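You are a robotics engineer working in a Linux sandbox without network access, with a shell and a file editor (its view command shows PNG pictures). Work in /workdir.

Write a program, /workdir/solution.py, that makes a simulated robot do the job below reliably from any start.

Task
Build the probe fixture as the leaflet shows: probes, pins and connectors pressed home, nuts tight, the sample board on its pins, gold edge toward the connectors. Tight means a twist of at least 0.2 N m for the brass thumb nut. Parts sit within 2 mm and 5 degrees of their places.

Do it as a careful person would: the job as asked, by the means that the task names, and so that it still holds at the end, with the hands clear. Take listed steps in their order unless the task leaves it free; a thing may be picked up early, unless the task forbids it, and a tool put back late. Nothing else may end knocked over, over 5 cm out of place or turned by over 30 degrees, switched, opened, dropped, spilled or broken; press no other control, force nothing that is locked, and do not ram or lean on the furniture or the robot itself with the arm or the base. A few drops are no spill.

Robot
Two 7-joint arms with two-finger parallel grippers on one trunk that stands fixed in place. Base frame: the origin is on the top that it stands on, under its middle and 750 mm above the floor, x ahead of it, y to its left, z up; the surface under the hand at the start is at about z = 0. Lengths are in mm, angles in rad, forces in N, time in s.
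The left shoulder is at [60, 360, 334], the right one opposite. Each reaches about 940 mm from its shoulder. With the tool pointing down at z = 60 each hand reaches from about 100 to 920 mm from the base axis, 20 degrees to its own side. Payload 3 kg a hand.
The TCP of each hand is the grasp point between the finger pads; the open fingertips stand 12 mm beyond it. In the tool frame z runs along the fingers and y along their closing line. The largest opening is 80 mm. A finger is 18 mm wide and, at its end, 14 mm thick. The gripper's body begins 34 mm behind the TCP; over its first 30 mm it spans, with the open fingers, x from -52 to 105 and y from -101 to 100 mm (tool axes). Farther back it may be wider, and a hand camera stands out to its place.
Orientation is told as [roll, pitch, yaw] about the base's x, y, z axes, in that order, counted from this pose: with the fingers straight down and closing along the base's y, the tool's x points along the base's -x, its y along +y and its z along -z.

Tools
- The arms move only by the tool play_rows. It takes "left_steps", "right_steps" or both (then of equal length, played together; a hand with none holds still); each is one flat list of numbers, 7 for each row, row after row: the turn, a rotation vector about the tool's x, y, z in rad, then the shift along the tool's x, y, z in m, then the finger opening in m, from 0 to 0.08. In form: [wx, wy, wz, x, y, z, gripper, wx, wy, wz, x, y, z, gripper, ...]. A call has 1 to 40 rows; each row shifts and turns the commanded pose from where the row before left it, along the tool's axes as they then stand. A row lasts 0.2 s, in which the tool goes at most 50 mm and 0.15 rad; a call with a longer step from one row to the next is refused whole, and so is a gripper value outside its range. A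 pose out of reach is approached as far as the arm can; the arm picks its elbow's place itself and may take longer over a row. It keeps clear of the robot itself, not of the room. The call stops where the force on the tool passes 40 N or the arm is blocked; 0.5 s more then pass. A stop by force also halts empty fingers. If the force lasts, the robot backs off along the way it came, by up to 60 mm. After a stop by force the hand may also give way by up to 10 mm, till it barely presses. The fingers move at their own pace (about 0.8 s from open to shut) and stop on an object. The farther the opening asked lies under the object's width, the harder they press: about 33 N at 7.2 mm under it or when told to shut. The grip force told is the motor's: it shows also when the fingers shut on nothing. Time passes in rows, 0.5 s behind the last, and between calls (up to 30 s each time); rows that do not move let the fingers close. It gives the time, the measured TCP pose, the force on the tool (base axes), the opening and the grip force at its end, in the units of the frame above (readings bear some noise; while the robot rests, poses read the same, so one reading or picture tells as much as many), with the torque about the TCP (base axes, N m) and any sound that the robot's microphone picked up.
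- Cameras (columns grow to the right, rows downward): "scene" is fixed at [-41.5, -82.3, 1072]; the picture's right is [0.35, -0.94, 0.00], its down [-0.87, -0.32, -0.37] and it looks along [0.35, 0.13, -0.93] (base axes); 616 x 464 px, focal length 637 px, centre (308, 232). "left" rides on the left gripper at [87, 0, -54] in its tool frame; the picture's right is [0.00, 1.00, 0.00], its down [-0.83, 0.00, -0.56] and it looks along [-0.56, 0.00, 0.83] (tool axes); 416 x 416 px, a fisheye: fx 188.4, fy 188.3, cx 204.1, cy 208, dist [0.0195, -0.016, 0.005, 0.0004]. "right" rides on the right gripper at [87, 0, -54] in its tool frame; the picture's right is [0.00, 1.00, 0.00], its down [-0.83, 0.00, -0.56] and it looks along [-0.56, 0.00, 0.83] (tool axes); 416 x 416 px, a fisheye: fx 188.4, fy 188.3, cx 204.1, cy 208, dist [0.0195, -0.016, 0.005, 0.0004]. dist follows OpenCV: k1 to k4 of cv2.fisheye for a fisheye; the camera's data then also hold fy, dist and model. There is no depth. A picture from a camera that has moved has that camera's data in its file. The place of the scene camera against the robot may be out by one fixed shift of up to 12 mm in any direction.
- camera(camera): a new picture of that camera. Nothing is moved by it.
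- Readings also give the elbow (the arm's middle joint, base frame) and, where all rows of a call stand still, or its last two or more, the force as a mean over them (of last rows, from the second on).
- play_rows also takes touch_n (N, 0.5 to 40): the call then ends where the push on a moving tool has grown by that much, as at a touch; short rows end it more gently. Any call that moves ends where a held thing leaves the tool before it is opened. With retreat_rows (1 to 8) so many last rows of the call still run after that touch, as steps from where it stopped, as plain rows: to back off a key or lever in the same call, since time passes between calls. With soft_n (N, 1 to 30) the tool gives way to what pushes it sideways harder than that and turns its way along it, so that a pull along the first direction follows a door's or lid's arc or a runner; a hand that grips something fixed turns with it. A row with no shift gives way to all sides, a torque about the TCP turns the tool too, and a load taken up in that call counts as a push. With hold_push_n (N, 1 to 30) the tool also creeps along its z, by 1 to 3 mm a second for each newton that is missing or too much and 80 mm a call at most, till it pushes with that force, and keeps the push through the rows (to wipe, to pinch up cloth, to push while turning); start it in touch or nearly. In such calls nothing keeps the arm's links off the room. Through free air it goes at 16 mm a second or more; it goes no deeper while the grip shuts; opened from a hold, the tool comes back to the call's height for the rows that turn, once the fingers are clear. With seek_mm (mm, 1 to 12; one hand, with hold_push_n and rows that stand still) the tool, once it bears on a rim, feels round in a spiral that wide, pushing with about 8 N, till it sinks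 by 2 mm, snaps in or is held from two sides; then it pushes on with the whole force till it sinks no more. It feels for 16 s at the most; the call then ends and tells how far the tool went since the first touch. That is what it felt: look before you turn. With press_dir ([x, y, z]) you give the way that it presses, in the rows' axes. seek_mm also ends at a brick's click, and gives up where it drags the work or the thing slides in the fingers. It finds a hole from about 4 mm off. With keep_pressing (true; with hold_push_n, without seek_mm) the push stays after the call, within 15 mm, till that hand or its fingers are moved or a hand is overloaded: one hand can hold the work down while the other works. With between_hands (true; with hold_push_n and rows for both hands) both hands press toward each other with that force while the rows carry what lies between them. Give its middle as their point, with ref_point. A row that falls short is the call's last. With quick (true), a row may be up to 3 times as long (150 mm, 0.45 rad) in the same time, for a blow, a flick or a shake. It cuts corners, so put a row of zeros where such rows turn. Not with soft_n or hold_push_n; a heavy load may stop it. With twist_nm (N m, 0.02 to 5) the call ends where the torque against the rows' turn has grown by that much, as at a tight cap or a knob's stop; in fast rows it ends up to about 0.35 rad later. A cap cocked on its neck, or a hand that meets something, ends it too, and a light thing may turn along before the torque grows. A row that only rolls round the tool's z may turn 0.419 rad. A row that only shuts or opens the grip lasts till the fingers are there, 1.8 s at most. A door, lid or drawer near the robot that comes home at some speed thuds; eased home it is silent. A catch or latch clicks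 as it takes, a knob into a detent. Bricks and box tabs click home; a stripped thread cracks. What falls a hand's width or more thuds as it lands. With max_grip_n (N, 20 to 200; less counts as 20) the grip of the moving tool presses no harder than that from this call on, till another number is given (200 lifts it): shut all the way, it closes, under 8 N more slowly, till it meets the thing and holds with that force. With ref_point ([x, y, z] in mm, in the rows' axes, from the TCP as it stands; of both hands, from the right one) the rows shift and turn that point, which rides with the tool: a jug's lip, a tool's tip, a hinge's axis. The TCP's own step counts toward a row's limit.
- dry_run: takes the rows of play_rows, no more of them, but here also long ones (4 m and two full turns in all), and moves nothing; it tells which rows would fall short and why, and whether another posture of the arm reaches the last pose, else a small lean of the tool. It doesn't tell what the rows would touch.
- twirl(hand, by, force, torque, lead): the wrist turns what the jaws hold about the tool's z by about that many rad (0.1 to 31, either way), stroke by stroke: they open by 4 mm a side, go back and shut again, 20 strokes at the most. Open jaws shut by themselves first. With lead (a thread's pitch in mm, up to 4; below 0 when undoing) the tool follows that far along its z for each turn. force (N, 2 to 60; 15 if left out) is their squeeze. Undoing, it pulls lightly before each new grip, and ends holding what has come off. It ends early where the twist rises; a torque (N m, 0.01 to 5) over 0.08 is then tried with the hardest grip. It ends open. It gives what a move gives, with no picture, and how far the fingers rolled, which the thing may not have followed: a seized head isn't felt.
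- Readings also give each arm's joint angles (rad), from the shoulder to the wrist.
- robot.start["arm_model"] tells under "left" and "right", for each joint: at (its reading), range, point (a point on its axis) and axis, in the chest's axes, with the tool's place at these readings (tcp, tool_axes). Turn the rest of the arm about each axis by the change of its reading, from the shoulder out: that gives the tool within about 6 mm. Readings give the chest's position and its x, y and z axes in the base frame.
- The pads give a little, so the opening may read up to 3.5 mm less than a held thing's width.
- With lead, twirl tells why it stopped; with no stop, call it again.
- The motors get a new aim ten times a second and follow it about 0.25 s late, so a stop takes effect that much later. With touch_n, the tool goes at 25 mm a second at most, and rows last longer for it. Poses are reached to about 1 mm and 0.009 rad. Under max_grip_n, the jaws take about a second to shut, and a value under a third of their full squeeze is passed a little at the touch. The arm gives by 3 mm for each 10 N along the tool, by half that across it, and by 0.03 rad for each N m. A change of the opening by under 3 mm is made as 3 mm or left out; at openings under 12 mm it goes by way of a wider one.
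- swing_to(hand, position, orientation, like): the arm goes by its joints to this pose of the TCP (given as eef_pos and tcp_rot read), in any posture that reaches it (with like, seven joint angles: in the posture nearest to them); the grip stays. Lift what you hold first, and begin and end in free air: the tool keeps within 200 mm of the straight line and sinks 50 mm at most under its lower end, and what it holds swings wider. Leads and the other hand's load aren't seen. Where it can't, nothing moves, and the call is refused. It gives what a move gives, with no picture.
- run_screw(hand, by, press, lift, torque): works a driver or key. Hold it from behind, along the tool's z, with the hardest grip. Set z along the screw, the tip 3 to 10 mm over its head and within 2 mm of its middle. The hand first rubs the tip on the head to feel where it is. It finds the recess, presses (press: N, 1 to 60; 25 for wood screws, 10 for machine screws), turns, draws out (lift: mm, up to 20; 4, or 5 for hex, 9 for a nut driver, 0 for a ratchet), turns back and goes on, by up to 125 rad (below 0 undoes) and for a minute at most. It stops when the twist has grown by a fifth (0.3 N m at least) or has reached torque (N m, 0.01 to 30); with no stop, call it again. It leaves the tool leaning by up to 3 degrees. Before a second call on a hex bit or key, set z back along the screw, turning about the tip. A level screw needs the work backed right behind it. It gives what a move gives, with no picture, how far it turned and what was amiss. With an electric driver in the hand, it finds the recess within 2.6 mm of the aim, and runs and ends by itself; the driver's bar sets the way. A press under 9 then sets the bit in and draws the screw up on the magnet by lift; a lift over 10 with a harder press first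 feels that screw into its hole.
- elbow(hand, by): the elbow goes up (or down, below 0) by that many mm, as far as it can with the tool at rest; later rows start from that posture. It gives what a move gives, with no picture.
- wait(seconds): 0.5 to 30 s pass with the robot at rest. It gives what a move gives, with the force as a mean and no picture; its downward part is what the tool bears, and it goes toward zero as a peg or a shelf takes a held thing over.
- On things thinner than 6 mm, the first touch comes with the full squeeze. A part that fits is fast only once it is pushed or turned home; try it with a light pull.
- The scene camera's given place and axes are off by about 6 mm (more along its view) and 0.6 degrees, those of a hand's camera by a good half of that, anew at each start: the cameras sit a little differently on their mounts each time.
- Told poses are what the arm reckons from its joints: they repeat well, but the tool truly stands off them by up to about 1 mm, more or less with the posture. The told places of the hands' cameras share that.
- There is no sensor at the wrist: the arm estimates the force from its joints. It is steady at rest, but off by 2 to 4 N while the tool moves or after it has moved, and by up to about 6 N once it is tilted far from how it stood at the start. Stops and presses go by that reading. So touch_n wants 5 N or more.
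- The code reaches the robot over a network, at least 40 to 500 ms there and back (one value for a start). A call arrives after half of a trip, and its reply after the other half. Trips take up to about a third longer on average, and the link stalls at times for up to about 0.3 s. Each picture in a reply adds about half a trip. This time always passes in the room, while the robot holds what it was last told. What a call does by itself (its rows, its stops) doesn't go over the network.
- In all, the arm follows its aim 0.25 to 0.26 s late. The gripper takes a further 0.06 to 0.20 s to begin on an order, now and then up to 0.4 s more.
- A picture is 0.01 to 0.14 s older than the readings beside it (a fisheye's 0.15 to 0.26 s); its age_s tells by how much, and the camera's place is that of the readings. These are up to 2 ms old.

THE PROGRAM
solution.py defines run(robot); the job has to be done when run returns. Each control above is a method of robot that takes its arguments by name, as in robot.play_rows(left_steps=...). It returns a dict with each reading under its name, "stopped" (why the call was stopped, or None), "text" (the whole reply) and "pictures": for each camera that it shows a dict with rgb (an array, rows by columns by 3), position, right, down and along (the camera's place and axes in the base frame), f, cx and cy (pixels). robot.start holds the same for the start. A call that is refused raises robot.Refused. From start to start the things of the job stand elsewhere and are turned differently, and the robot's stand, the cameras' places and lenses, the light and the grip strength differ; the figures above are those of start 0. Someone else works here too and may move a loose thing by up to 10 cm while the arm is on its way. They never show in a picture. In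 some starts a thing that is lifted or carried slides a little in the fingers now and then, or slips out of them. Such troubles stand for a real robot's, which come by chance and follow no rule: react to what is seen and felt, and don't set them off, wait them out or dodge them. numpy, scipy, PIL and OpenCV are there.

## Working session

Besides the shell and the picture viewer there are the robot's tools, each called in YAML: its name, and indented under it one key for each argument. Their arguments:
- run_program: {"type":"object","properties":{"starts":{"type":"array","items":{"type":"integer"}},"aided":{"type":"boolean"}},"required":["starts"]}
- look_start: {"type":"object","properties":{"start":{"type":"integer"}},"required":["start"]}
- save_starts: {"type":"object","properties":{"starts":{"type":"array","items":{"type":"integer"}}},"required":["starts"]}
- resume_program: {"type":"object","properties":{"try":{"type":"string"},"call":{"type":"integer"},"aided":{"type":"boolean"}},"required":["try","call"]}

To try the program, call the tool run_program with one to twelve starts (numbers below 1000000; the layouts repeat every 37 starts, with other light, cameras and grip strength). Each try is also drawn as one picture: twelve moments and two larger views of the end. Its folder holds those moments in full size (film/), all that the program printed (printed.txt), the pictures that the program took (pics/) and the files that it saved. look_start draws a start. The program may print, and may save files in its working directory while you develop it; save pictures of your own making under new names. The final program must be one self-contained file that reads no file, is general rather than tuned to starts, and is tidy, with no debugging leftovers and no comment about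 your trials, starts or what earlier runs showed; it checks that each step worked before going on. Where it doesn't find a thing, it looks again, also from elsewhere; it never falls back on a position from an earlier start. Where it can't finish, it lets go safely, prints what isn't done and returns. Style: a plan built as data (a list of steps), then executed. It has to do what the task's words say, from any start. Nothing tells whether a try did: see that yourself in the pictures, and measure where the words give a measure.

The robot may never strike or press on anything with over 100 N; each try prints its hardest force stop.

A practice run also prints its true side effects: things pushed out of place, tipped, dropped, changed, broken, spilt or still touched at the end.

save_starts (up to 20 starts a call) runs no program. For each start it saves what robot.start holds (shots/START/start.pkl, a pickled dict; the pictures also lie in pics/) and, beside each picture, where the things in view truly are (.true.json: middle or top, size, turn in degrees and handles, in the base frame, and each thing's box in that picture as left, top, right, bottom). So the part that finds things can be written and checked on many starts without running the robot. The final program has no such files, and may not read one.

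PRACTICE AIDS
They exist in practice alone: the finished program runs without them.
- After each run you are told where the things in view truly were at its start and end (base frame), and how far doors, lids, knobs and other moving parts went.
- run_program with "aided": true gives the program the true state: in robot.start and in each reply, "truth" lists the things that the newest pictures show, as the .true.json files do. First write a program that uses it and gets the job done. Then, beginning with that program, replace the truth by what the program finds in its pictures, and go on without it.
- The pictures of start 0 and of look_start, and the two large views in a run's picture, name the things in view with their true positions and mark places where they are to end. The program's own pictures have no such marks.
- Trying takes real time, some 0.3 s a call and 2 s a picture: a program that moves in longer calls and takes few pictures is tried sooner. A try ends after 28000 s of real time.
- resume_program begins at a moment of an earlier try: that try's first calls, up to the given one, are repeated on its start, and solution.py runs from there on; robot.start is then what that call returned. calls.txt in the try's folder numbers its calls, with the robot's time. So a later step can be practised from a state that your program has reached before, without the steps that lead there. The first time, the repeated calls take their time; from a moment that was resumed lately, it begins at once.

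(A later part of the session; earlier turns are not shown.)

```bash
cd /workdir/w/src; cat 10_head.py 20_shape.py 30_models.py
```

```text
"""Builds the probe fixture with two arms and their hand cameras.

Lengths are in mm and angles in rad. Things are modelled as a few rods and blocks, whose
edges and colours are matched to the pictures. PLAN, at the end, lists the steps of the job.
"""
from collections import namedtuple
from copy import copy
from dataclasses import dataclass
from functools import lru_cache
from itertools import product

import cv2
import numpy as np
from scipy.spatial.transform import Rotation

# ---------------------------------------------------------------- geometry

X, Y, Z = np.eye(3)


def turn(vector):
    return Rotation.from_rotvec(vector).as_matrix()


def turn_of(matrix):
    return Rotation.from_matrix(matrix).as_rotvec()


def length(vector):
    return np.linalg.norm(vector, axis=-1)


def unit(vector):
    return vector / (length(vector)[..., None] + 1e-9)


def wrap(angle, period=2 * np.pi):
    return (angle + period / 2) % period - period / 2


def spread(low, high, step):
    """The middles of equal pieces of low..high, none longer than step."""
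    count = max(1, int(np.ceil((high - low) / step)))
    return low + (np.arange(count) + 0.5) * (high - low) / count


class Pose:
    """A rigid placement: axes R (as columns) and origin p."""

    def __init__(self, R=np.eye(3), p=(0, 0, 0)):
        self.R, self.p = np.array(R, float), np.array(p, float)

    def __call__(self, points):
        return np.asarray(points) @ self.R.T + self.p

    def __matmul__(self, other):
        return Pose(self.R @ other.R, self(other.p))

    def __add__(self, shift):
        return Pose(self.R, self.p + shift)

    def inverse(self):
        return Pose(self.R.T, -self.R.T @ self.p)

    def turned(self, vector, pivot):
        R = turn(vector)
        return Pose(R @ self.R, R @ (self.p - pivot) + pivot)

    @property
    def yaw(self):
        return np.arctan2(self.R[1, 0], self.R[0, 0])


def tool_axes(yaw, pitch=0.0, roll=0.0):
    return Rotation.from_euler("xyz", [roll, pitch, yaw]).as_matrix() @ np.diag([-1.0, 1, -1])


def tilt_of(direction):
    """The turn that takes the vertical to a direction."""
    return unit(np.cross(Z, direction)) * np.arccos(np.clip(direction[2], -1, 1))


def angle_between(one, other):
    return np.arccos(np.clip(((one.R * other.R).sum() - 1) / 2, -1, 1))


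def around(point, reach):
    """A square area: least and most x, then y."""
    return point[0] - reach, point[0] + reach, point[1] - reach, point[1] + reach


# ---------------------------------------------------------------- shapes

Solid = namedtuple("Solid", "middle half round colour")


def rod(radius, low, high, colour=None, x=0, y=0):
    return Solid((x, y, (low + high) / 2), (radius, radius, (high - low) / 2), True, colour)


def block(long, wide, low, high, colour=None, x=0, y=0):
    return Solid((x, y, (low + high) / 2), (long / 2, wide / 2, (high - low) / 2), False, colour)


def hole(radius, level, x=0, y=0):
    return rod(radius, level, level, None, x, y)


def edges_of(solid, step):
    """Rows of: place (3), direction (3), the two faces' normals (3, 3), radius, angle from the eye."""
    middle, half, none = np.array(solid.middle, float), np.array(solid.half, float), np.zeros(3)
    if solid.round:
        for side, angle in product((-1, 1) if half[2] else (1 if middle[2] else -1,), spread(0, 2 * np.pi, min(1.0, step / half[0]))):
            yield [*(middle + side * half[2] * Z), *none, *(side * Z), *none, half[0], angle]
        for side, level in product((-1, 1) if half[2] else (), spread(-half[2], half[2], step)):
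            yield [*(middle + level * Z), *Z, *Z, *-Z, half[0], side * np.pi / 2]
        return
    for (i, j, k), a, b in product(((0, 1, 2), (1, 2, 0), (2, 0, 1)), (-1, 1), (-1, 1)):
        along, first, second = np.eye(3)[i], a * np.eye(3)[j], b * np.eye(3)[k]
        for t in spread(-half[i], half[i], step * max(1, half[i] / 30)) if half[i] > 2 else ():
            yield [*(middle + t * along + (first + second) * half), *along, *first, *second, 0, 0]


def points_in(solid, step, reach=1.0):
    """A grid of points through the solid, out to the given share of its size."""
    lines = [np.linspace(-h, h, int(np.ceil(2 * h / step)) + 1) for h in np.array(solid.half) * reach]
    grid = np.array(list(product(*lines)))
    if solid.round:
        grid[:, :2] *= np.minimum(1, solid.half[0] * reach / (length(grid[:, :2]) + 1e-9))[:, None]
    return grid + solid.middle


class Shape:
    """Rods along z and blocks, in a thing's own frame. The first solid is its main body."""

    def __init__(self, *solids, step=3.0, middle=None):
        self.solids = solids
        self.bulk = [s for s in solids if s.half[2] > 0]
        self.middles = np.array([s.middle for s in self.bulk], float)
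        self.halves = np.array([s.half for s in self.bulk], float)
        self.round = np.array([s.round for s in self.bulk])
        self.middle = np.array(middle or solids[0].middle, float)
        self.radius = (length(self.middles - self.middle) + length(self.halves)).max()
        self.edges = np.array([row for s in solids for row in edges_of(s, step)], np.float32)
        alike = np.hstack([self.edges[:, 3:13], (self.edges[:, 13] * self.edges[:, 5])[:, None]])
        self.groups = np.concatenate([[0], np.cumsum(np.diff(alike, axis=0).any(1))])
        cloud = np.vstack([points_in(s, max(5, step / 3)) for s in self.bulk])
        self.cloud = cloud[self.gap(cloud) > -0.5]
        self.core = points_in(solids[0], max(4, max(solids[0].half) / 3), 0.6)
        spots = [(p, s.colour) for s in self.bulk if s.colour
                 for p in points_in(s, max(6, max(s.half) / 3), 0.7 if max(s.half) > 10 else 0.55)]
        self.spots = np.array([p for p, _ in spots], np.float32).reshape(-1, 3)
        self.tints = np.array([colour for _, colour in spots])

    def outline(self, eye, stride=1):
        """Edge points, their directions and which face the eye, for eyes (n, 3) in the own frame."""
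        place, direction, first, second = (self.edges[::stride, i:i + 3] for i in (0, 3, 6, 9))
        radius, angle = self.edges[::stride, 12:13], self.edges[::stride, 13]
        sight = eye[:, None] - place
        bearing = np.arctan2(sight[..., 1], sight[..., 0]) + angle
        cos, sin = np.cos(bearing), np.sin(bearing)
        outward, onward = np.stack([cos, sin, 0 * cos], -1), np.stack([-sin, cos, 0 * cos], -1)
        rim = ~direction.any(1)
        facing = ((sight * first).sum(-1) > 0) | ((sight * second).sum(-1) > 0) | (rim & (np.cos(angle) > 0))
        return place + radius * outward, direction + rim[:, None] * onward, facing

    def entries(self, eye, points, grow=0.0):
        """For each point and solid: at what share of the way from the eye the solid is entered."""
        start, way = eye - self.middles, (points - eye)[:, None] + 1e-7
        half = self.halves + grow
        ends = np.stack([(-half - start) / way, (half - start) / way])
        enter, leave = ends.min(0).max(-1), ends.max(0).min(-1)
        a, b = (way[..., :2] ** 2).sum(-1), (way * start)[..., :2].sum(-1)
        square = b * b - a * ((start[:, :2] ** 2).sum(-1) - half[:, 0] ** 2)
        root = np.sqrt(np.abs(square)) * np.sign(square)
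        enter = np.where(self.round, np.maximum(enter, (-b - root) / a), enter)
        leave = np.where(self.round, np.minimum(leave, (-b + root) / a), leave)
        return np.where((enter < leave) & (enter > 0), enter, np.inf)

    def tints_seen(self, eye):
        """For each coloured spot: the colour that the eye meets on the way to it, and where."""
        entries = self.entries(eye, self.spots)
        fronts = eye + np.minimum(entries.min(1), 1)[:, None] * (self.spots - eye)
        return np.array([solid.colour or "" for solid in self.bulk])[entries.argmin(1)], fronts

    def from_above(self, axes):
        """A copy without the edges and spots that mostly lie hidden when it rests with these axes."""
        eyes = self.middle + np.array([[110 * np.cos(a), 110 * np.sin(a), 200] for a in np.arange(12) * np.pi / 6]) @ axes
        points, _, facing = self.outline(eyes)
        shown = np.array([(self.entries(eye, row, -0.4) >= 1).all(1) for eye, row in zip(eyes, points)])
        spots = np.mean([self.tints_seen(eye)[0] == self.tints for eye in eyes], 0) > 0.45
        seen = copy(self)
        seen.edges = self.edges[(shown & facing).sum(0) > 0.6 * facing.sum(0)]
        seen.spots, seen.tints = self.spots[spots], self.tints[spots]
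        return seen

    def lowest(self, pose):
        return (self.middles @ pose.R[2] - self.halves @ np.abs(pose.R[2])).min() + pose.p[2]

    def gap(self, points):
        """The distance of each point from the shape; below zero inside it."""
        offset = np.abs(np.asarray(points)[:, None] - self.middles)
        over = offset - self.halves
        over[:, self.round, 0] = length(offset[:, self.round, :2]) - self.halves[self.round, 0]
        over[:, self.round, 1] = -np.inf
        return (length(np.maximum(over, 0)) + np.minimum(over.max(-1), 0)).min(1)


# ---------------------------------------------------------------- the things

# Colours against the gripper's white: log(R/G), log(B/G), leeway in both, least and most brightness.
COLOURS = {
    "red": (0.88, -0.07, 0.5, 0.3, 0.2, 2), "blue": (-0.37, 0.48, 0.3, 0.22, 0.2, 2),
    "green": (-0.65, -0.42, 0.45, 0.27, 0.2, 2), "brass": (0.18, -0.6, 0.17, 0.3, 0.2, 2),
    "yellow": (0.12, -0.42, 0.14, 0.2, 0.4, 2), "cyan": (-0.19, 0.03, 0.1, 0.06, 0.55, 2),
    "white": (0.03, -0.06, 0.09, 0.08, 0.65, 2), "grey": (-0.02, 0.0, 0.11, 0.12, 0.3, 0.95),
    "steel": (-0.04, 0.01, 0.13, 0.1, 0.25, 2), "black": (0, 0, 0.4, 0.4, 0.01, 0.47),
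    "paper": (0.03, -0.04, 0.11, 0.09, 0.4, 2), "cloth": (0.15, -0.85, 0.15, 0.25, 0.3, 2),
}
FAINT_EDGE = 0.025

BASE_TOP, SOCKET_TOP, STUD_TOP = 35, 46, 79
SOCKETS = {"red": [(-28, 3), (28, 3), (28, 37)], "blue": [(0, 3), (-28, 37), (0, 37)]}
BUSHINGS = [(-56, 20), (56, 20)]
STUDS = [(-86, -18), (86, 58), (86, -18), (-86, 58)]

BASE = Shape(
    block(227, 168, 0, BASE_TOP, "cyan"),
    *[solid for colour, places in SOCKETS.items() for x, y in places
      for solid in (rod(5, BASE_TOP, SOCKET_TOP, colour, x, y), hole(2, SOCKET_TOP, x, y))],
    *[solid for x, y in BUSHINGS for solid in (rod(7, BASE_TOP, SOCKET_TOP, None, x, y), hole(3.7, SOCKET_TOP, x, y))],
    *[rod(3.9, BASE_TOP, STUD_TOP, None, x, y) for x, y in STUDS],
    block(40, 10, BASE_TOP, SOCKET_TOP, "black", -45, -66), block(30, 10, BASE_TOP, SOCKET_TOP, "black", 45, -66), step=4)

PROBE_RACKS = list(product((-75, -25, 25), (-92, -46), [9]))
PIN_RACKS = [(75, -92, 9), (75, -46, 9)]
CONNECTOR_RACKS = {44: (-45, 92, 11), 34: (47, 92, 11)}
TRAY = Shape(
    block(200, 230, 0, 7, "grey"), *[rod(5.8, 7, 19, "black", x, y) for x, y, _ in PROBE_RACKS],
    *[rod(8, 7, 19, "black", x, y) for x, y, _ in PIN_RACKS], *[rod(3, 7, 19, None, x, 46) for x in (-75, -25, 25, 75)],
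    *[block(long + 1.4, 14.3, 7, 21, "black", x, y) for long, (x, y, _) in CONNECTOR_RACKS.items()], step=4)

PLATE = Shape(
    block(204, 104, 0, 5, "yellow"), *[block(42.6, 9, 5, 18, "black", y=side * 45) for side in (-1, 1)],
    *[hole(4.1, 5, x, y - 20) for x, y in STUDS], *[hole(6.3, 5, x, y - 20) for x, y in BUSHINGS],
    *[hole(2.3, 5, x, y - 20) for places in SOCKETS.values() for x, y in places], step=4)
BOARD = Shape(
    block(136, 55.6, 0, 2.2, "green"), block(26.4, 27.8, 2.2, 18.3, "black", y=4),
    block(102.6, 6.8, 1.8, 2.7, "yellow", y=-24.4), block(18.5, 12.6, 2.2, 11.5, "white", 34, 15),
    *[hole(2.5, 2.2, x, y - 20) for x, y in BUSHINGS], step=4)
LEAFLET = Shape(block(420, 305, -2, 0, "paper", y=152.5), step=3, middle=(0, 30, -1))
LEAFLET_STAND = Shape(block(420, 305, -140, 0, "paper", y=152.5), step=50)
PIN = Shape(rod(5.8, 10, 47, "steel"), rod(3.5, 0, 10), rod(2.2, 47, 56))
SPACER = Shape(rod(8.8, 0, 29, "white"), hole(4.1, 29), hole(4.1, 0))
NUT = Shape(rod(12.4, 4, 15.4, "brass"), rod(7.5, 0, 4, "brass"), hole(4.2, 15.4), hole(4.2, 0))


def probe(colour):
    return Shape(rod(5.4, 10, 24, colour), rod(1.5, 0, 10), rod(1.4, 24, 45))


def connector(long, colour):
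    return Shape(block(long - 0.4, 12.7, 8.5, 28, colour), block(long - 7.5, 6, 0, 8.5, "black"))


@lru_cache(None)
def hand(narrow, wide):
    """The gripper in its tool frame. Each finger fills its way between the two openings."""
    fingers = [block(20, thick + (wide - narrow) / 2, low, high, y=side * (thick + (wide + narrow) / 2) / 2)
               for thick, low, high in ((14, -8, 12), (21, -18, -8), (29, -34, -18)) for side in (-1, 1)]
    return Shape(*fingers, block(44, 204, -110, -34), block(27, 34, -80, -45, x=-38.5),
                 block(38, 34, -85, -49, x=91), rod(48, -260, -110), step=20)


MOUNT = Pose(Rotation.from_euler("zy", [np.pi / 2, -0.5968]).as_matrix(), (86.55, 0, -53.35))
PADS = Shape(*[block(17.8, 9, -6.3, 8.6, "black", y=side * 44.5) for side in (-1, 1)], step=2)

# A way to rest: its axes, the turn about the vertical after which it looks the same (0: any),
# how far it may lean and, where that is certain, the level of its foot.
Stance = namedtuple("Stance", "axes period lean level", defaults=(1.0, None))

# A way to be held: the tool's pose in the part's frame, the width between the pads, and how poor a hold it is.
Grip = namedtuple("Grip", "pose width cost")


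def tipped(*degrees, axis=Y):
    return [Stance(turn(axis * np.radians(angle)), 2 * np.pi) for angle in degrees]


def grips(width, points, yaw=0.0, pitch=0.0, roll=0.0, backs=(0, 3.5), cost=0.0):
    """Grips at each of the points, best first: leaning or not, drawn back or not, the camera on either side."""
    leans = np.radians([0, 15, -15, 30, -30, 45, -45])
    for (rank, point), lean, back, way in product(enumerate(points), leans, backs, (0, np.pi)):
        R = tool_axes(yaw, pitch, roll) @ turn(lean * Y) @ turn(way * Z)
        yield Grip(Pose(R, point - back * R[:, 2]), width, cost + 0.7 * rank + 3 * abs(lean) + 0.15 * back)


def side_grips(width, *levels, yaw=0.0, cost=0.5):
    return grips(width, [level * Z for level in levels], yaw, np.pi / 2, backs=(0, 4, 7), cost=cost)


def spins(count):
    return [Pose(turn(2 * np.pi * i / count * Z)) for i in range(count)]


@dataclass(eq=False)
class Kind:
    """twins: the turns that leave it as it was; racks: its places on the tray; shown: the share of it that shows."""
    name: str
    shape: Shape
    count: int
    stances: list
    twins: list = ()
    grips: list = ()
    racks: list = ()
    shown: float = 1.0

    def __post_init__(self):
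        def fits(grip):
            return hand(grip.width + 5, grip.width + 12).gap(grip.pose.inverse()(self.shape.cloud)).min() > 0.5

        self.round = self.shape.solids[0].round
        self.grips = sorted(filter(fits, self.grips), key=lambda grip: grip.cost)


def probe_kind(colour):
    return Kind(f"{colour} probe", probe(colour), 3, tipped(90, 45, 135), spins(24),
                [*grips(11, [24.5 * Z], backs=(0, 2.5, 5)), *side_grips(11, 17, 6)], PROBE_RACKS)


def connector_kind(colour, long):
    along = [x * X for x in (0, long / 2 - 9, 9 - long / 2)]
    return Kind(f"{colour} connector", connector(long, colour), 1,
                [Stance(np.eye(3), np.pi, 0.2), *tipped(90, 45, axis=X), *tipped(90, 180, 45), *tipped(135, axis=X)], spins(2),
                [*grips(13, [25 * Z + x for x in along], backs=(0, 3, 6)), *grips(long, [25 * Z], np.pi / 2, cost=1),
                 *side_grips(long, 16, 11, yaw=np.pi / 2), *grips(13, [12 * Z + along[2]], pitch=np.pi / 2, cost=1),
                 *grips(13, [12 * Z], pitch=np.pi, cost=1), *grips(long, [12 * Z], np.pi / 2, np.pi, cost=1)],
                [CONNECTOR_RACKS[long]])


FLAT = Stance(np.eye(3), 2 * np.pi, 0, 0)
KINDS = {kind.name: kind for kind in (
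    Kind("base", BASE, 1, [FLAT]),
    Kind("leaflet", LEAFLET, 1, [Stance(turn(-Z * np.pi / 2) @ turn(X * np.pi / 3), 1.2, 0, 4)], shown=0.8),
    Kind("plate", PLATE, 1, [Stance(np.eye(3), np.pi)], spins(2), [*grips(10, [(0, 45, 19)])]),
    Kind("board", BOARD, 1, [Stance(np.eye(3), 2 * np.pi)], spins(1), [*grips(28, [(0, 4, 15.5)])]),
    Kind("tray", TRAY, 1, [FLAT], shown=0.45),
    probe_kind("red"), probe_kind("blue"),
    Kind("pin", PIN, 2, tipped(90, 45, 135), spins(24),
         [*grips(12, [36 * Z, 42 * Z]), *side_grips(12, 28, 16)], PIN_RACKS),
    Kind("nut", NUT, 4, [Stance(np.eye(3), 0, 0.3), *tipped(90, 40, 135, 180)], spins(24),
         [*grips(25, [15.5 * Z]), *side_grips(25, 10), *grips(25, [2.5 * Z], pitch=np.pi, cost=1)]),
    Kind("spacer", SPACER, 4, [Stance(np.eye(3), 0, 0.1), Stance(turn(Y * np.pi / 2), np.pi), *tipped(35)],
         spins(24) + [Pose(turn(np.pi * Y), 29 * Z) @ spin for spin in spins(24)],
         [*grips(17, [27 * Z, 30 * Z]), *side_grips(17, 14.5, 6),
          *grips(29, [(x, 0, 14.5) for x in (0, 5, -5)], roll=np.pi / 2, backs=(4,), cost=1)]),
    connector_kind("green", 34), connector_kind("grey", 44),
)}
```

```bash
cd /workdir/w/src; cat 40_view.py 50_match.py
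```

```text
# ---------------------------------------------------------------- pictures

def pick_up(image, pixels):
    """The image's values at fractional pixel places; zero outside it."""
    flat = np.float32(pixels).reshape(-1, 2)
    padded = np.vstack([flat, np.zeros((1024 - len(flat) % 1024, 2), np.float32)]).reshape(-1, 1024, 2)
    values = cv2.remap(image, padded, None, cv2.INTER_LINEAR)
    return values.reshape(-1, *image.shape[2:])[:len(flat)].reshape(pixels.shape[:-1] + image.shape[2:])


def blur(image, width):
    return cv2.GaussianBlur(image, (0, 0), width) if width else image


def eye_of(picture):
    axes = np.array([picture["right"], picture["down"], picture["along"]]).T
    return Pose(Rotation.from_matrix(axes).as_matrix(), picture["position"])


class View:
    """One picture of a hand's fisheye camera, with the place that it was taken from."""

    def __init__(self, picture, eye, white=(190, 190, 190)):
        self.eye, self.rgb, self.white = eye, np.float32(picture["rgb"]), np.float32(white)
        self.focal = np.float32([picture["f"], picture["fy"]])
        self.centre = np.float32([picture["cx"], picture["cy"]])
        self.dist = [float(k) for k in picture["dist"]]
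        height, width = self.rgb.shape[:2]
        self.pixels = np.float32(np.dstack(np.meshgrid(np.arange(width), np.arange(height))))
        self.clear = np.float32(length(self.pixels - self.centre) < 0.485 * width)
        self.maps = {}

    def project(self, points):
        q = (np.float32(points) - np.float32(self.eye.p)) @ np.float32(self.eye.R)
        across = np.hypot(q[..., 0], q[..., 1]) + 1e-6
        angle = np.arctan2(across, q[..., 2])
        square, (k1, k2, k3, k4) = angle * angle, self.dist
        bent = angle * (1 + square * (k1 + square * (k2 + square * (k3 + square * k4))))
        return q[..., :2] * (bent / across)[..., None] * self.focal + self.centre

    def rays(self, pixels):
        flat = (pixels - self.centre) / self.focal
        angle = bent = length(flat)[..., None]
        for _ in range(3):
            angle = bent / (1 + sum(k * angle ** (2 * i + 2) for i, k in enumerate(self.dist)))
        return np.concatenate([unit(flat) * np.sin(angle), np.cos(angle)], -1) @ self.eye.R.T

    def cover(self, shape, pose, grow=1.5):
        """Leaves out the part of the picture that this shape hides."""
        coarse = self.pixels[1::3, 1::3]
        inward = pose.inverse()
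        far = inward(self.eye.p + 1000 * self.rays(coarse.reshape(-1, 2)))
        free = np.isinf(shape.entries(inward(self.eye.p), far, grow)).all(1).reshape(coarse.shape[:2])
        self.clear *= cv2.resize(np.float32(free), self.clear.shape[::-1]) > 0.7

    def sees(self, points):
        return pick_up(self.clear, self.project(points)) > 0.99

    def lines(self, width):
        """The direction of the local edge, as a doubled angle; of length one on a clear edge."""
        if "lines" not in self.maps:
            log = np.log(self.rgb + 10)
            gx, gy = (cv2.Scharr(log, -1, *d, scale=1 / 32) for d in ((1, 0), (0, 1)))
            xx, yy, xy = (gx * gx).mean(-1), (gy * gy).mean(-1), (gx * gy).mean(-1)
            self.maps["lines"] = np.dstack([xx - yy, 2 * xy]) / (xx + yy + FAINT_EDGE ** 2)[..., None]
        if ("lines", width) not in self.maps:
            self.maps["lines", width] = blur(self.maps["lines"], width)
        return self.maps["lines", width]

    def busy(self, width):
        """How rich in edges each pixel's surroundings are."""
        if ("busy", width) not in self.maps:
            self.maps["busy", width] = blur(length(self.lines(1.0)), width)
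        return self.maps["busy", width]

    def colour(self, name, width=0):
        """How well each pixel has the named colour, from zero to one."""
        if name not in self.maps:
            red, blue, red_leeway, blue_leeway, least, most = COLOURS[name]
            log = np.log((self.rgb + 10) / (self.white + 10))
            off = (((log[..., 0] - log[..., 1] - red) / red_leeway) ** 2
                   + ((log[..., 2] - log[..., 1] - blue) / blue_leeway) ** 2)
            light = np.exp(log.max(-1))
            self.maps[name] = 1 / (1 + off ** 3 + (least / light) ** 10 + (light / most) ** 10)
        if (name, width) not in self.maps:
            self.maps[name, width] = blur(self.maps[name], width)
        return self.maps[name, width]


@dataclass(eq=False)
class Thing:
    shape: Shape
    pose: Pose
    kind: Kind = None
    stance: Stance = None
    score: float = 1.0
    seat: Pose = None

    @property
    def middle(self):
        return self.pose(self.shape.middle)

    def gap(self, points):
        return self.shape.gap(self.pose.inverse()(points))


def unhidden(view, points, things):
    """Which points the view shows, with these things in the way."""
    seen = view.sees(points)
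    ways = unit(points - view.eye.p)
    for thing in things:
        near = seen & (length(np.cross(ways, thing.middle - view.eye.p)) < thing.shape.radius)
        if near.any():
            inward = thing.pose.inverse()
            seen[near] = (thing.shape.entries(inward(view.eye.p), inward(points[near]), -0.4) >= 1).all(1)
    return seen


def trace(view, shape, pose, others=()):
    """The visible edge points of a placed shape, their pixels, the normals there and their edges' numbers."""
    points, directions, facing = shape.outline(pose.inverse()(view.eye.p)[None])
    points, directions = pose(points[facing]), directions[facing] @ pose.R.T
    pixels = view.project(points)
    along = view.project(points + directions) - pixels
    scale = view.focal[0] / length(points - view.eye.p)
    keep = unhidden(view, points, [Thing(shape, pose), *others]) & (length(along) > 0.25 * scale)
    return points[keep], pixels[keep], unit(along[keep])[:, ::-1] * [-1, 1], shape.groups[facing[0]][keep]


def edge_offsets(view, pixels, normals, window):
    """How far along each normal the picture's edge lies, and how clear it is there."""
    places = np.arange(-int(5 * window) - 2, int(5 * window) + 3) / 2
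    profile = pick_up(view.rgb, pixels[:, None] + places[:, None] * normals[:, None])
    change = profile[:, 2:] - profile[:, :-2]
    slope = length(change)
    clearness = np.tanh(slope / (length(profile[:, 1:-1]) + 20) / (2 * FAINT_EDGE))
    left, middle, right = slope[:, :-2], slope[:, 1:-1], slope[:, 2:]
    merit = ((middle >= left) & (middle > right)) * (clearness * slope ** 0.3)[:, 1:-1]
    best = np.argmax(merit * np.exp(-0.5 * (places[2:-2] / window) ** 2), 1)
    at = np.arange(len(best)), best
    nudge = 0.25 * (right - left)[at] / (2 * middle - left - right + 1e-6)[at]
    offsets = places[2:-2][best] + np.clip(nudge, -0.5, 0.5)
    lines = pick_up(view.lines(0), pixels + offsets[:, None] * normals)
    return offsets, np.clip(agreement(lines, normals), 0, 1) * (merit[at] > 0)


def agreement(lines, normals):
    nx, ny = normals[..., 0], normals[..., 1]
    return lines[..., 0] * (nx * nx - ny * ny) + lines[..., 1] * 2 * nx * ny


def fit(shape, pose, views, doubt, others=(), axes=np.eye(3), pivot=None, windows=(2.5, 1.8, 1.2, 0.9, 0.9)):
    """Moves a pose till the shape's edges lie on those of the views.

    doubt tells how far it may be off: three turns about the pivot and three shifts, in the given axes.
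    """
    pivot = pose(shape.middle) if pivot is None else pivot
    doubt, moved = np.array(doubt, float), np.zeros(6)
    for window in windows:
        normal, target = np.eye(6), -moved
        for view in views:
            points, pixels, normals, _ = trace(view, shape, pose, others)
            if len(points) < 4:
                continue
            offsets, clearness = edge_offsets(view, pixels, normals, window)
            pull = ((view.project(points[:, None] + np.eye(3) / 2) - pixels[:, None]) * normals[:, None]).sum(-1) * 2
            slopes = np.hstack([np.cross(points - pivot, pull) @ axes, pull @ axes]) * doubt
            weights = clearness / (1 + (offsets / (0.6 * window)) ** 2) / window ** 2
            normal = normal + slopes.T @ (slopes * weights[:, None])
            target = target + slopes.T @ (offsets * weights)
        step = np.linalg.solve(normal, target)
        moved += step
        vector, shift = (step * doubt).reshape(2, 3) @ axes.T
        pose, pivot = pose.turned(vector, pivot) + shift, pivot + shift
    return pose


def weighted(views, middles):
    """Each view with the numbers of the places that it is among the nearest to, and its weight for them."""
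    ranges = np.array([length(middles - view.eye.p) for view in views])
    for view, row in zip(views, ranges):
        near = np.flatnonzero(row < 400)
        row[near] *= np.where(view.sees(middles[near]), 1, 3)
    for view, weight in zip(views, (ranges.min(0) / ranges) ** 2):
        near = np.flatnonzero(weight > 0.4)
        for start in range(0, len(near), 2000):
            yield view, near[start:start + 2000], weight[near[start:start + 2000]]


def colour_share(shape, R, middles, views, width, count=20):
    """For many poses at once: how much of the shape's colours the views show there."""
    shares = 1.0
    for name in dict.fromkeys(shape.tints):
        spots = shape.spots[shape.tints == name] - np.float32(shape.middle)
        spots = spots[np.linspace(0, len(spots) - 1, min(len(spots), count)).astype(int)]
        sums = np.zeros((2, len(R)))
        for view, at, weight in weighted(views, middles):
            pixels = view.project(spots @ np.float32(R[at]).transpose(0, 2, 1) + middles[at, None])
            seen = pick_up(view.clear, pixels)
            sums[:, at] += weight * np.array([pick_up(view.colour(name, width), pixels) * seen, 0.8 * seen + 0.2]).sum(2)
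        shares = shares * (sums[0] / sums[1] + (0 if name == shape.solids[0].colour else 0.7))
    return shares


def edge_share(shape, R, middles, views, width, count):
    """For many poses at once: how well about so many points of the shape's edges match the views."""
    sums = np.zeros((2, len(R)))
    for view, at, weight in weighted(views, middles):
        axes = np.float32(R[at]).transpose(0, 2, 1)
        origin = np.float32(middles[at] - R[at] @ shape.middle)[:, None]
        eyes = ((np.float32(view.eye.p) - origin) @ np.float32(R[at]))[:, 0]
        points, directions, facing = shape.outline(eyes, 1 + len(shape.edges) // count)
        pixels = view.project(points @ axes + origin)
        along = unit(view.project((points + directions) @ axes + origin) - pixels)
        seen = facing * pick_up(view.clear, pixels)
        agreed = -agreement(pick_up(view.lines(width), pixels), along)
        sums[:, at] += weight * np.array([agreed * seen, 0.8 * seen + 0.2 * facing]).sum(2)
    return sums[0] / (sums[1] + 1e-6) + 0.1


def match(thing, views, others=()):
    """How well a placed thing explains the views, from zero to one. A missing edge or colour weighs heavily."""
    shape, pose = thing.shape, thing.pose
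    edges, colours, most = np.zeros((2, shape.groups[-1] + 1)), {}, 0
    for view in views:
        weight = (100 / length(view.eye.p - thing.middle)) ** 2
        _, pixels, normals, groups = trace(view, shape, pose, others)
        offsets, clearness = edge_offsets(view, pixels, normals, 1.0)
        np.add.at(edges[0], groups, weight * clearness * np.exp(-0.7 * offsets ** 2))
        np.add.at(edges[1], groups, weight)
        most = max(most, len(groups) / len(shape.edges))
        tints, fronts = shape.tints_seen(pose.inverse()(view.eye.p))
        spots, seen = pose(shape.spots), unhidden(view, pose(fronts), others)
        for name in set(tints[seen]) - {""}:
            shown = pick_up(view.colour(name), view.project(spots[seen & (tints == name)]))
            colours[name] = colours.get(name, 0) + weight * np.array([shown.sum(), len(shown)])
    if not colours or not edges.any():
        return 0.0
    shares = [(np.sqrt(got * total).sum() / total.sum()) ** 2 for got, total in (edges, np.transpose(list(colours.values())))]
    return np.prod(shares) * min(1, most / 0.15)


def calibrate(pictures):
    """From pictures of an open hand: its camera's place in the tool frame, and the gripper's colour."""
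    view = View({**pictures[0], "rgb": np.median([picture["rgb"] for picture in pictures], 0)}, MOUNT)
    shifts = np.array(list(product(np.arange(-10, 10.1, 1.0), repeat=3)))
    tried = PADS, np.tile(np.eye(3), (len(shifts), 1, 1)), PADS.middle + shifts, [view], 1.0
    rough = Pose(p=shifts[np.argmax(edge_share(*tried, 100) * colour_share(*tried))])
    pads = fit(PADS, rough, [view], [0.004] * 3 + [3] * 3, pivot=MOUNT.p)
    return pads.inverse() @ MOUNT, pick_up(blur(view.rgb, 5), view.project(np.array([22, 0, -52])))


# ---------------------------------------------------------------- finding things

SURE, LIKELY = 0.41, 0.28


def nearest(views, point, count=4):
    """The views that show a point best."""
    ranked = sorted((view for view in views if view.sees(point)), key=lambda view: length(view.eye.p - point))
    return [view for view in ranked[:count] if length(view.eye.p - point) < 2.4 * length(ranked[0].eye.p - point)]


def best_apart(scores, points, apart, count):
    """The numbers of the best scores whose points lie apart."""
    chosen, scores = [], scores.copy()
    while len(chosen) < count and len(scores) and scores.max() > 0:
        chosen.append(scores.argmax())
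        scores[length(points - points[chosen[-1]]) < apart] = 0
    return chosen


def seen_from_all(views, points, image_of):
    """The mean, over the nearest views, of what a map made from each view shows at the points."""
    sums = np.zeros((2, len(points)))
    for view, at, weight in weighted(views, points):
        pixels = view.project(points[at])
        sums[:, at] += weight * pick_up(view.clear, pixels) * np.array([pick_up(image_of(view), pixels), 1 + 0 * at])
    return sums[0] / (sums[1] + 0.05)


def promising(shape, middles, views, others):
    """The free places where the views show the shape's main colour and some edges; lone patches first."""
    reach, tint = min(12, round(np.sort(shape.halves[0])[1] / 3, 1)), shape.solids[0].colour
    merit = seen_from_all(views, middles, lambda view: view.colour(tint, reach))
    merit *= np.tanh(8 * seen_from_all(views, middles, lambda view: view.busy(2.5 * reach)))
    middles, merit = middles[merit > 0.12], merit[merit > 0.12]
    if shape.radius < 50 and len(middles):
        merit *= 1.1 - seen_from_all(views, middles, lambda view: view.colour(tint, 12))
    middles = middles[np.argsort(-merit)]
    for other in others:
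        near = np.flatnonzero(length(middles - other.middle) < other.shape.radius + 4)
        middles = np.delete(middles, near[other.gap(middles[near]) < 2], 0)
    return middles[:8000 if tint in ("grey", "steel") else 1200]


def polish(shape, stance, R, middles, views, step):
    """Improves rough poses by trying many around each of them, in ever smaller steps."""
    free = np.array([stance.lean, stance.lean, stance.period > 0, 1, 1, 1.5 * (stance.level is None)])
    trials = np.random.default_rng(0).normal(size=(int(20 * free.sum()), 6)) * free
    trials[0] = 0
    for size in step * np.array([0.8, 0.55, 0.35, 0.2]):
        tried_R = turn(trials[:, :3] * size / shape.radius) @ R[:, None]
        tried_middles = middles[:, None] + trials[:, 3:] * size
        tried = shape, tried_R.reshape(-1, 3, 3), tried_middles.reshape(-1, 3), views, round(1 + size) / 2
        best = np.arange(len(R)), (edge_share(*tried, 130) * colour_share(*tried)).reshape(len(R), -1).argmax(1)
        R, middles = tried_R[best], tried_middles[best]
    return [Pose(axes, middle - axes @ shape.middle) for axes, middle in zip(R, middles)]


def settle(thing, views, others, shift=3.0):
    """Fits a resting thing to the views, and scores it anew."""
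    lean, rise = 0.1 * thing.stance.lean, shift if thing.stance.level is None else 0.7
    thing.pose = fit(thing.shape, thing.pose, views, [lean, lean, 0.2, shift, shift, rise], others)
    thing.score = match(thing, views, others) / thing.kind.shown
    return thing


def straighten(thing):
    """Lays a thing that is nearly level quite level. A round one is turned so that its y axis is level."""
    pose, axis = thing.pose, thing.pose.R[:, 2]
    if thing.kind.round and abs(axis[2]) < 0.999:
        level = unit(np.cross(Z, axis))
        pose = Pose(np.array([np.cross(level, axis), level, axis]).T, pose.p)
    tilt = min((tilt_of(way) for way in (*pose.R.T, *-pose.R.T) if way[2] > 0.5), key=length)
    thing.pose = pose.turned(-tilt, thing.middle) if length(tilt) * thing.shape.radius < 1.6 else pose
    return thing


def search(kind, stance, count, views, area, levels, others):
    """Candidates for a kind of thing in one stance, in an area (least and most x, then y), at about these levels."""
    shape = kind.shape.from_above(stance.axes)
    step = float(np.clip(shape.radius / 9, 2.5, 7))
    lift = -((kind.shape.cloud - shape.middle) @ stance.axes.T)[:, 2].min()
    heights = lift + np.array(levels if stance.level is None else [stance.level])
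    middles = np.array(list(product(spread(*area[:2], step), spread(*area[2:], step), heights)))
    yaws = spread(-stance.period / 2, stance.period / 2, 1.8 * step / shape.radius)
    middles = promising(shape, middles, views, others)
    if not len(middles):
        return []
    R, middles = np.tile(turn(yaws[:, None] * Z) @ stance.axes, (len(middles), 1, 1)), np.repeat(middles, len(yaws), 0)
    width = round(step) / 2
    if len(R) > 5000:
        rough = (colour_share(shape, R, middles, views, width, 8) if shape.radius > 50
                 else edge_share(shape, R, middles, views, width, 24))
        kept = np.argsort(-rough)[:5000]
        R, middles = R[kept], middles[kept]
    scores = colour_share(shape, R, middles, views, width) * edge_share(shape, R, middles, views, width, 100)
    keys = np.hstack([middles * [1, 1, 0.3], R[:, :, 0] * shape.radius / 2, R[:, :, 2] * shape.radius / 2])
    best = best_apart(scores, keys, 3.5 * step, 2 * count + (2 if shape.radius > 50 else 12))
    things = [Thing(kind.shape, pose, kind, stance) for pose in (polish(shape, stance, R[best], middles[best], views, step) if best else ())]
    return [settle(thing, nearest(views, thing.middle), others) for thing in things]


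def overlap(one, other):
    """Whether two things claim the same space."""
    if length(one.middle - other.middle) > one.shape.radius + other.shape.radius:
        return False
    return any((b.gap(a.pose(a.shape.core)) < 0).mean() > 0.2 for a, b in ((one, other), (other, one)))


def find(kind, count, views, area, levels, others, stances):
    """Up to so many things of a kind, best first. Later stances are tried only while some are missing."""
    candidates, best = [], []
    for stance in stances:
        sure = [thing for thing in best if thing.score >= SURE]
        if len(sure) == count:
            break
        candidates += search(kind, stance, count - len(sure), views, area, levels, [*others, *sure])
        best = []
        for thing in sorted(candidates, key=lambda thing: -thing.score):
            if thing.score >= LIKELY and len(best) < count and not any(overlap(thing, t) for t in [*best, *others]):
                best.append(thing)
    for view in views:
        view.maps.clear()
    return best


def find_bulky(views, area):
    """Points on what else stands on the table: dark bins, which are tall, and cloth."""
    xs, ys = spread(*area[:2], 8), spread(*area[2:], 8)
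    grid = np.array(list(product(xs, ys, [40.0])))
    dark, cloth = (seen_from_all(views, grid, lambda view: view.colour(name)) for name in ("black", "cloth"))
    taken = cv2.morphologyEx(np.uint8(dark + cloth > 0.55).reshape(len(xs), -1), cv2.MORPH_OPEN, np.ones((6, 6)))
    count, labels = cv2.connectedComponents(taken)
    patches = [labels.ravel() == label for label in range(1, count)]
    return np.vstack([np.zeros((0, 3))] + [grid[patch] + rise * Z for patch in patches
                                           for rise in ((5, 40, 75) if dark[patch].mean() > 0.2 else (5,))])
```

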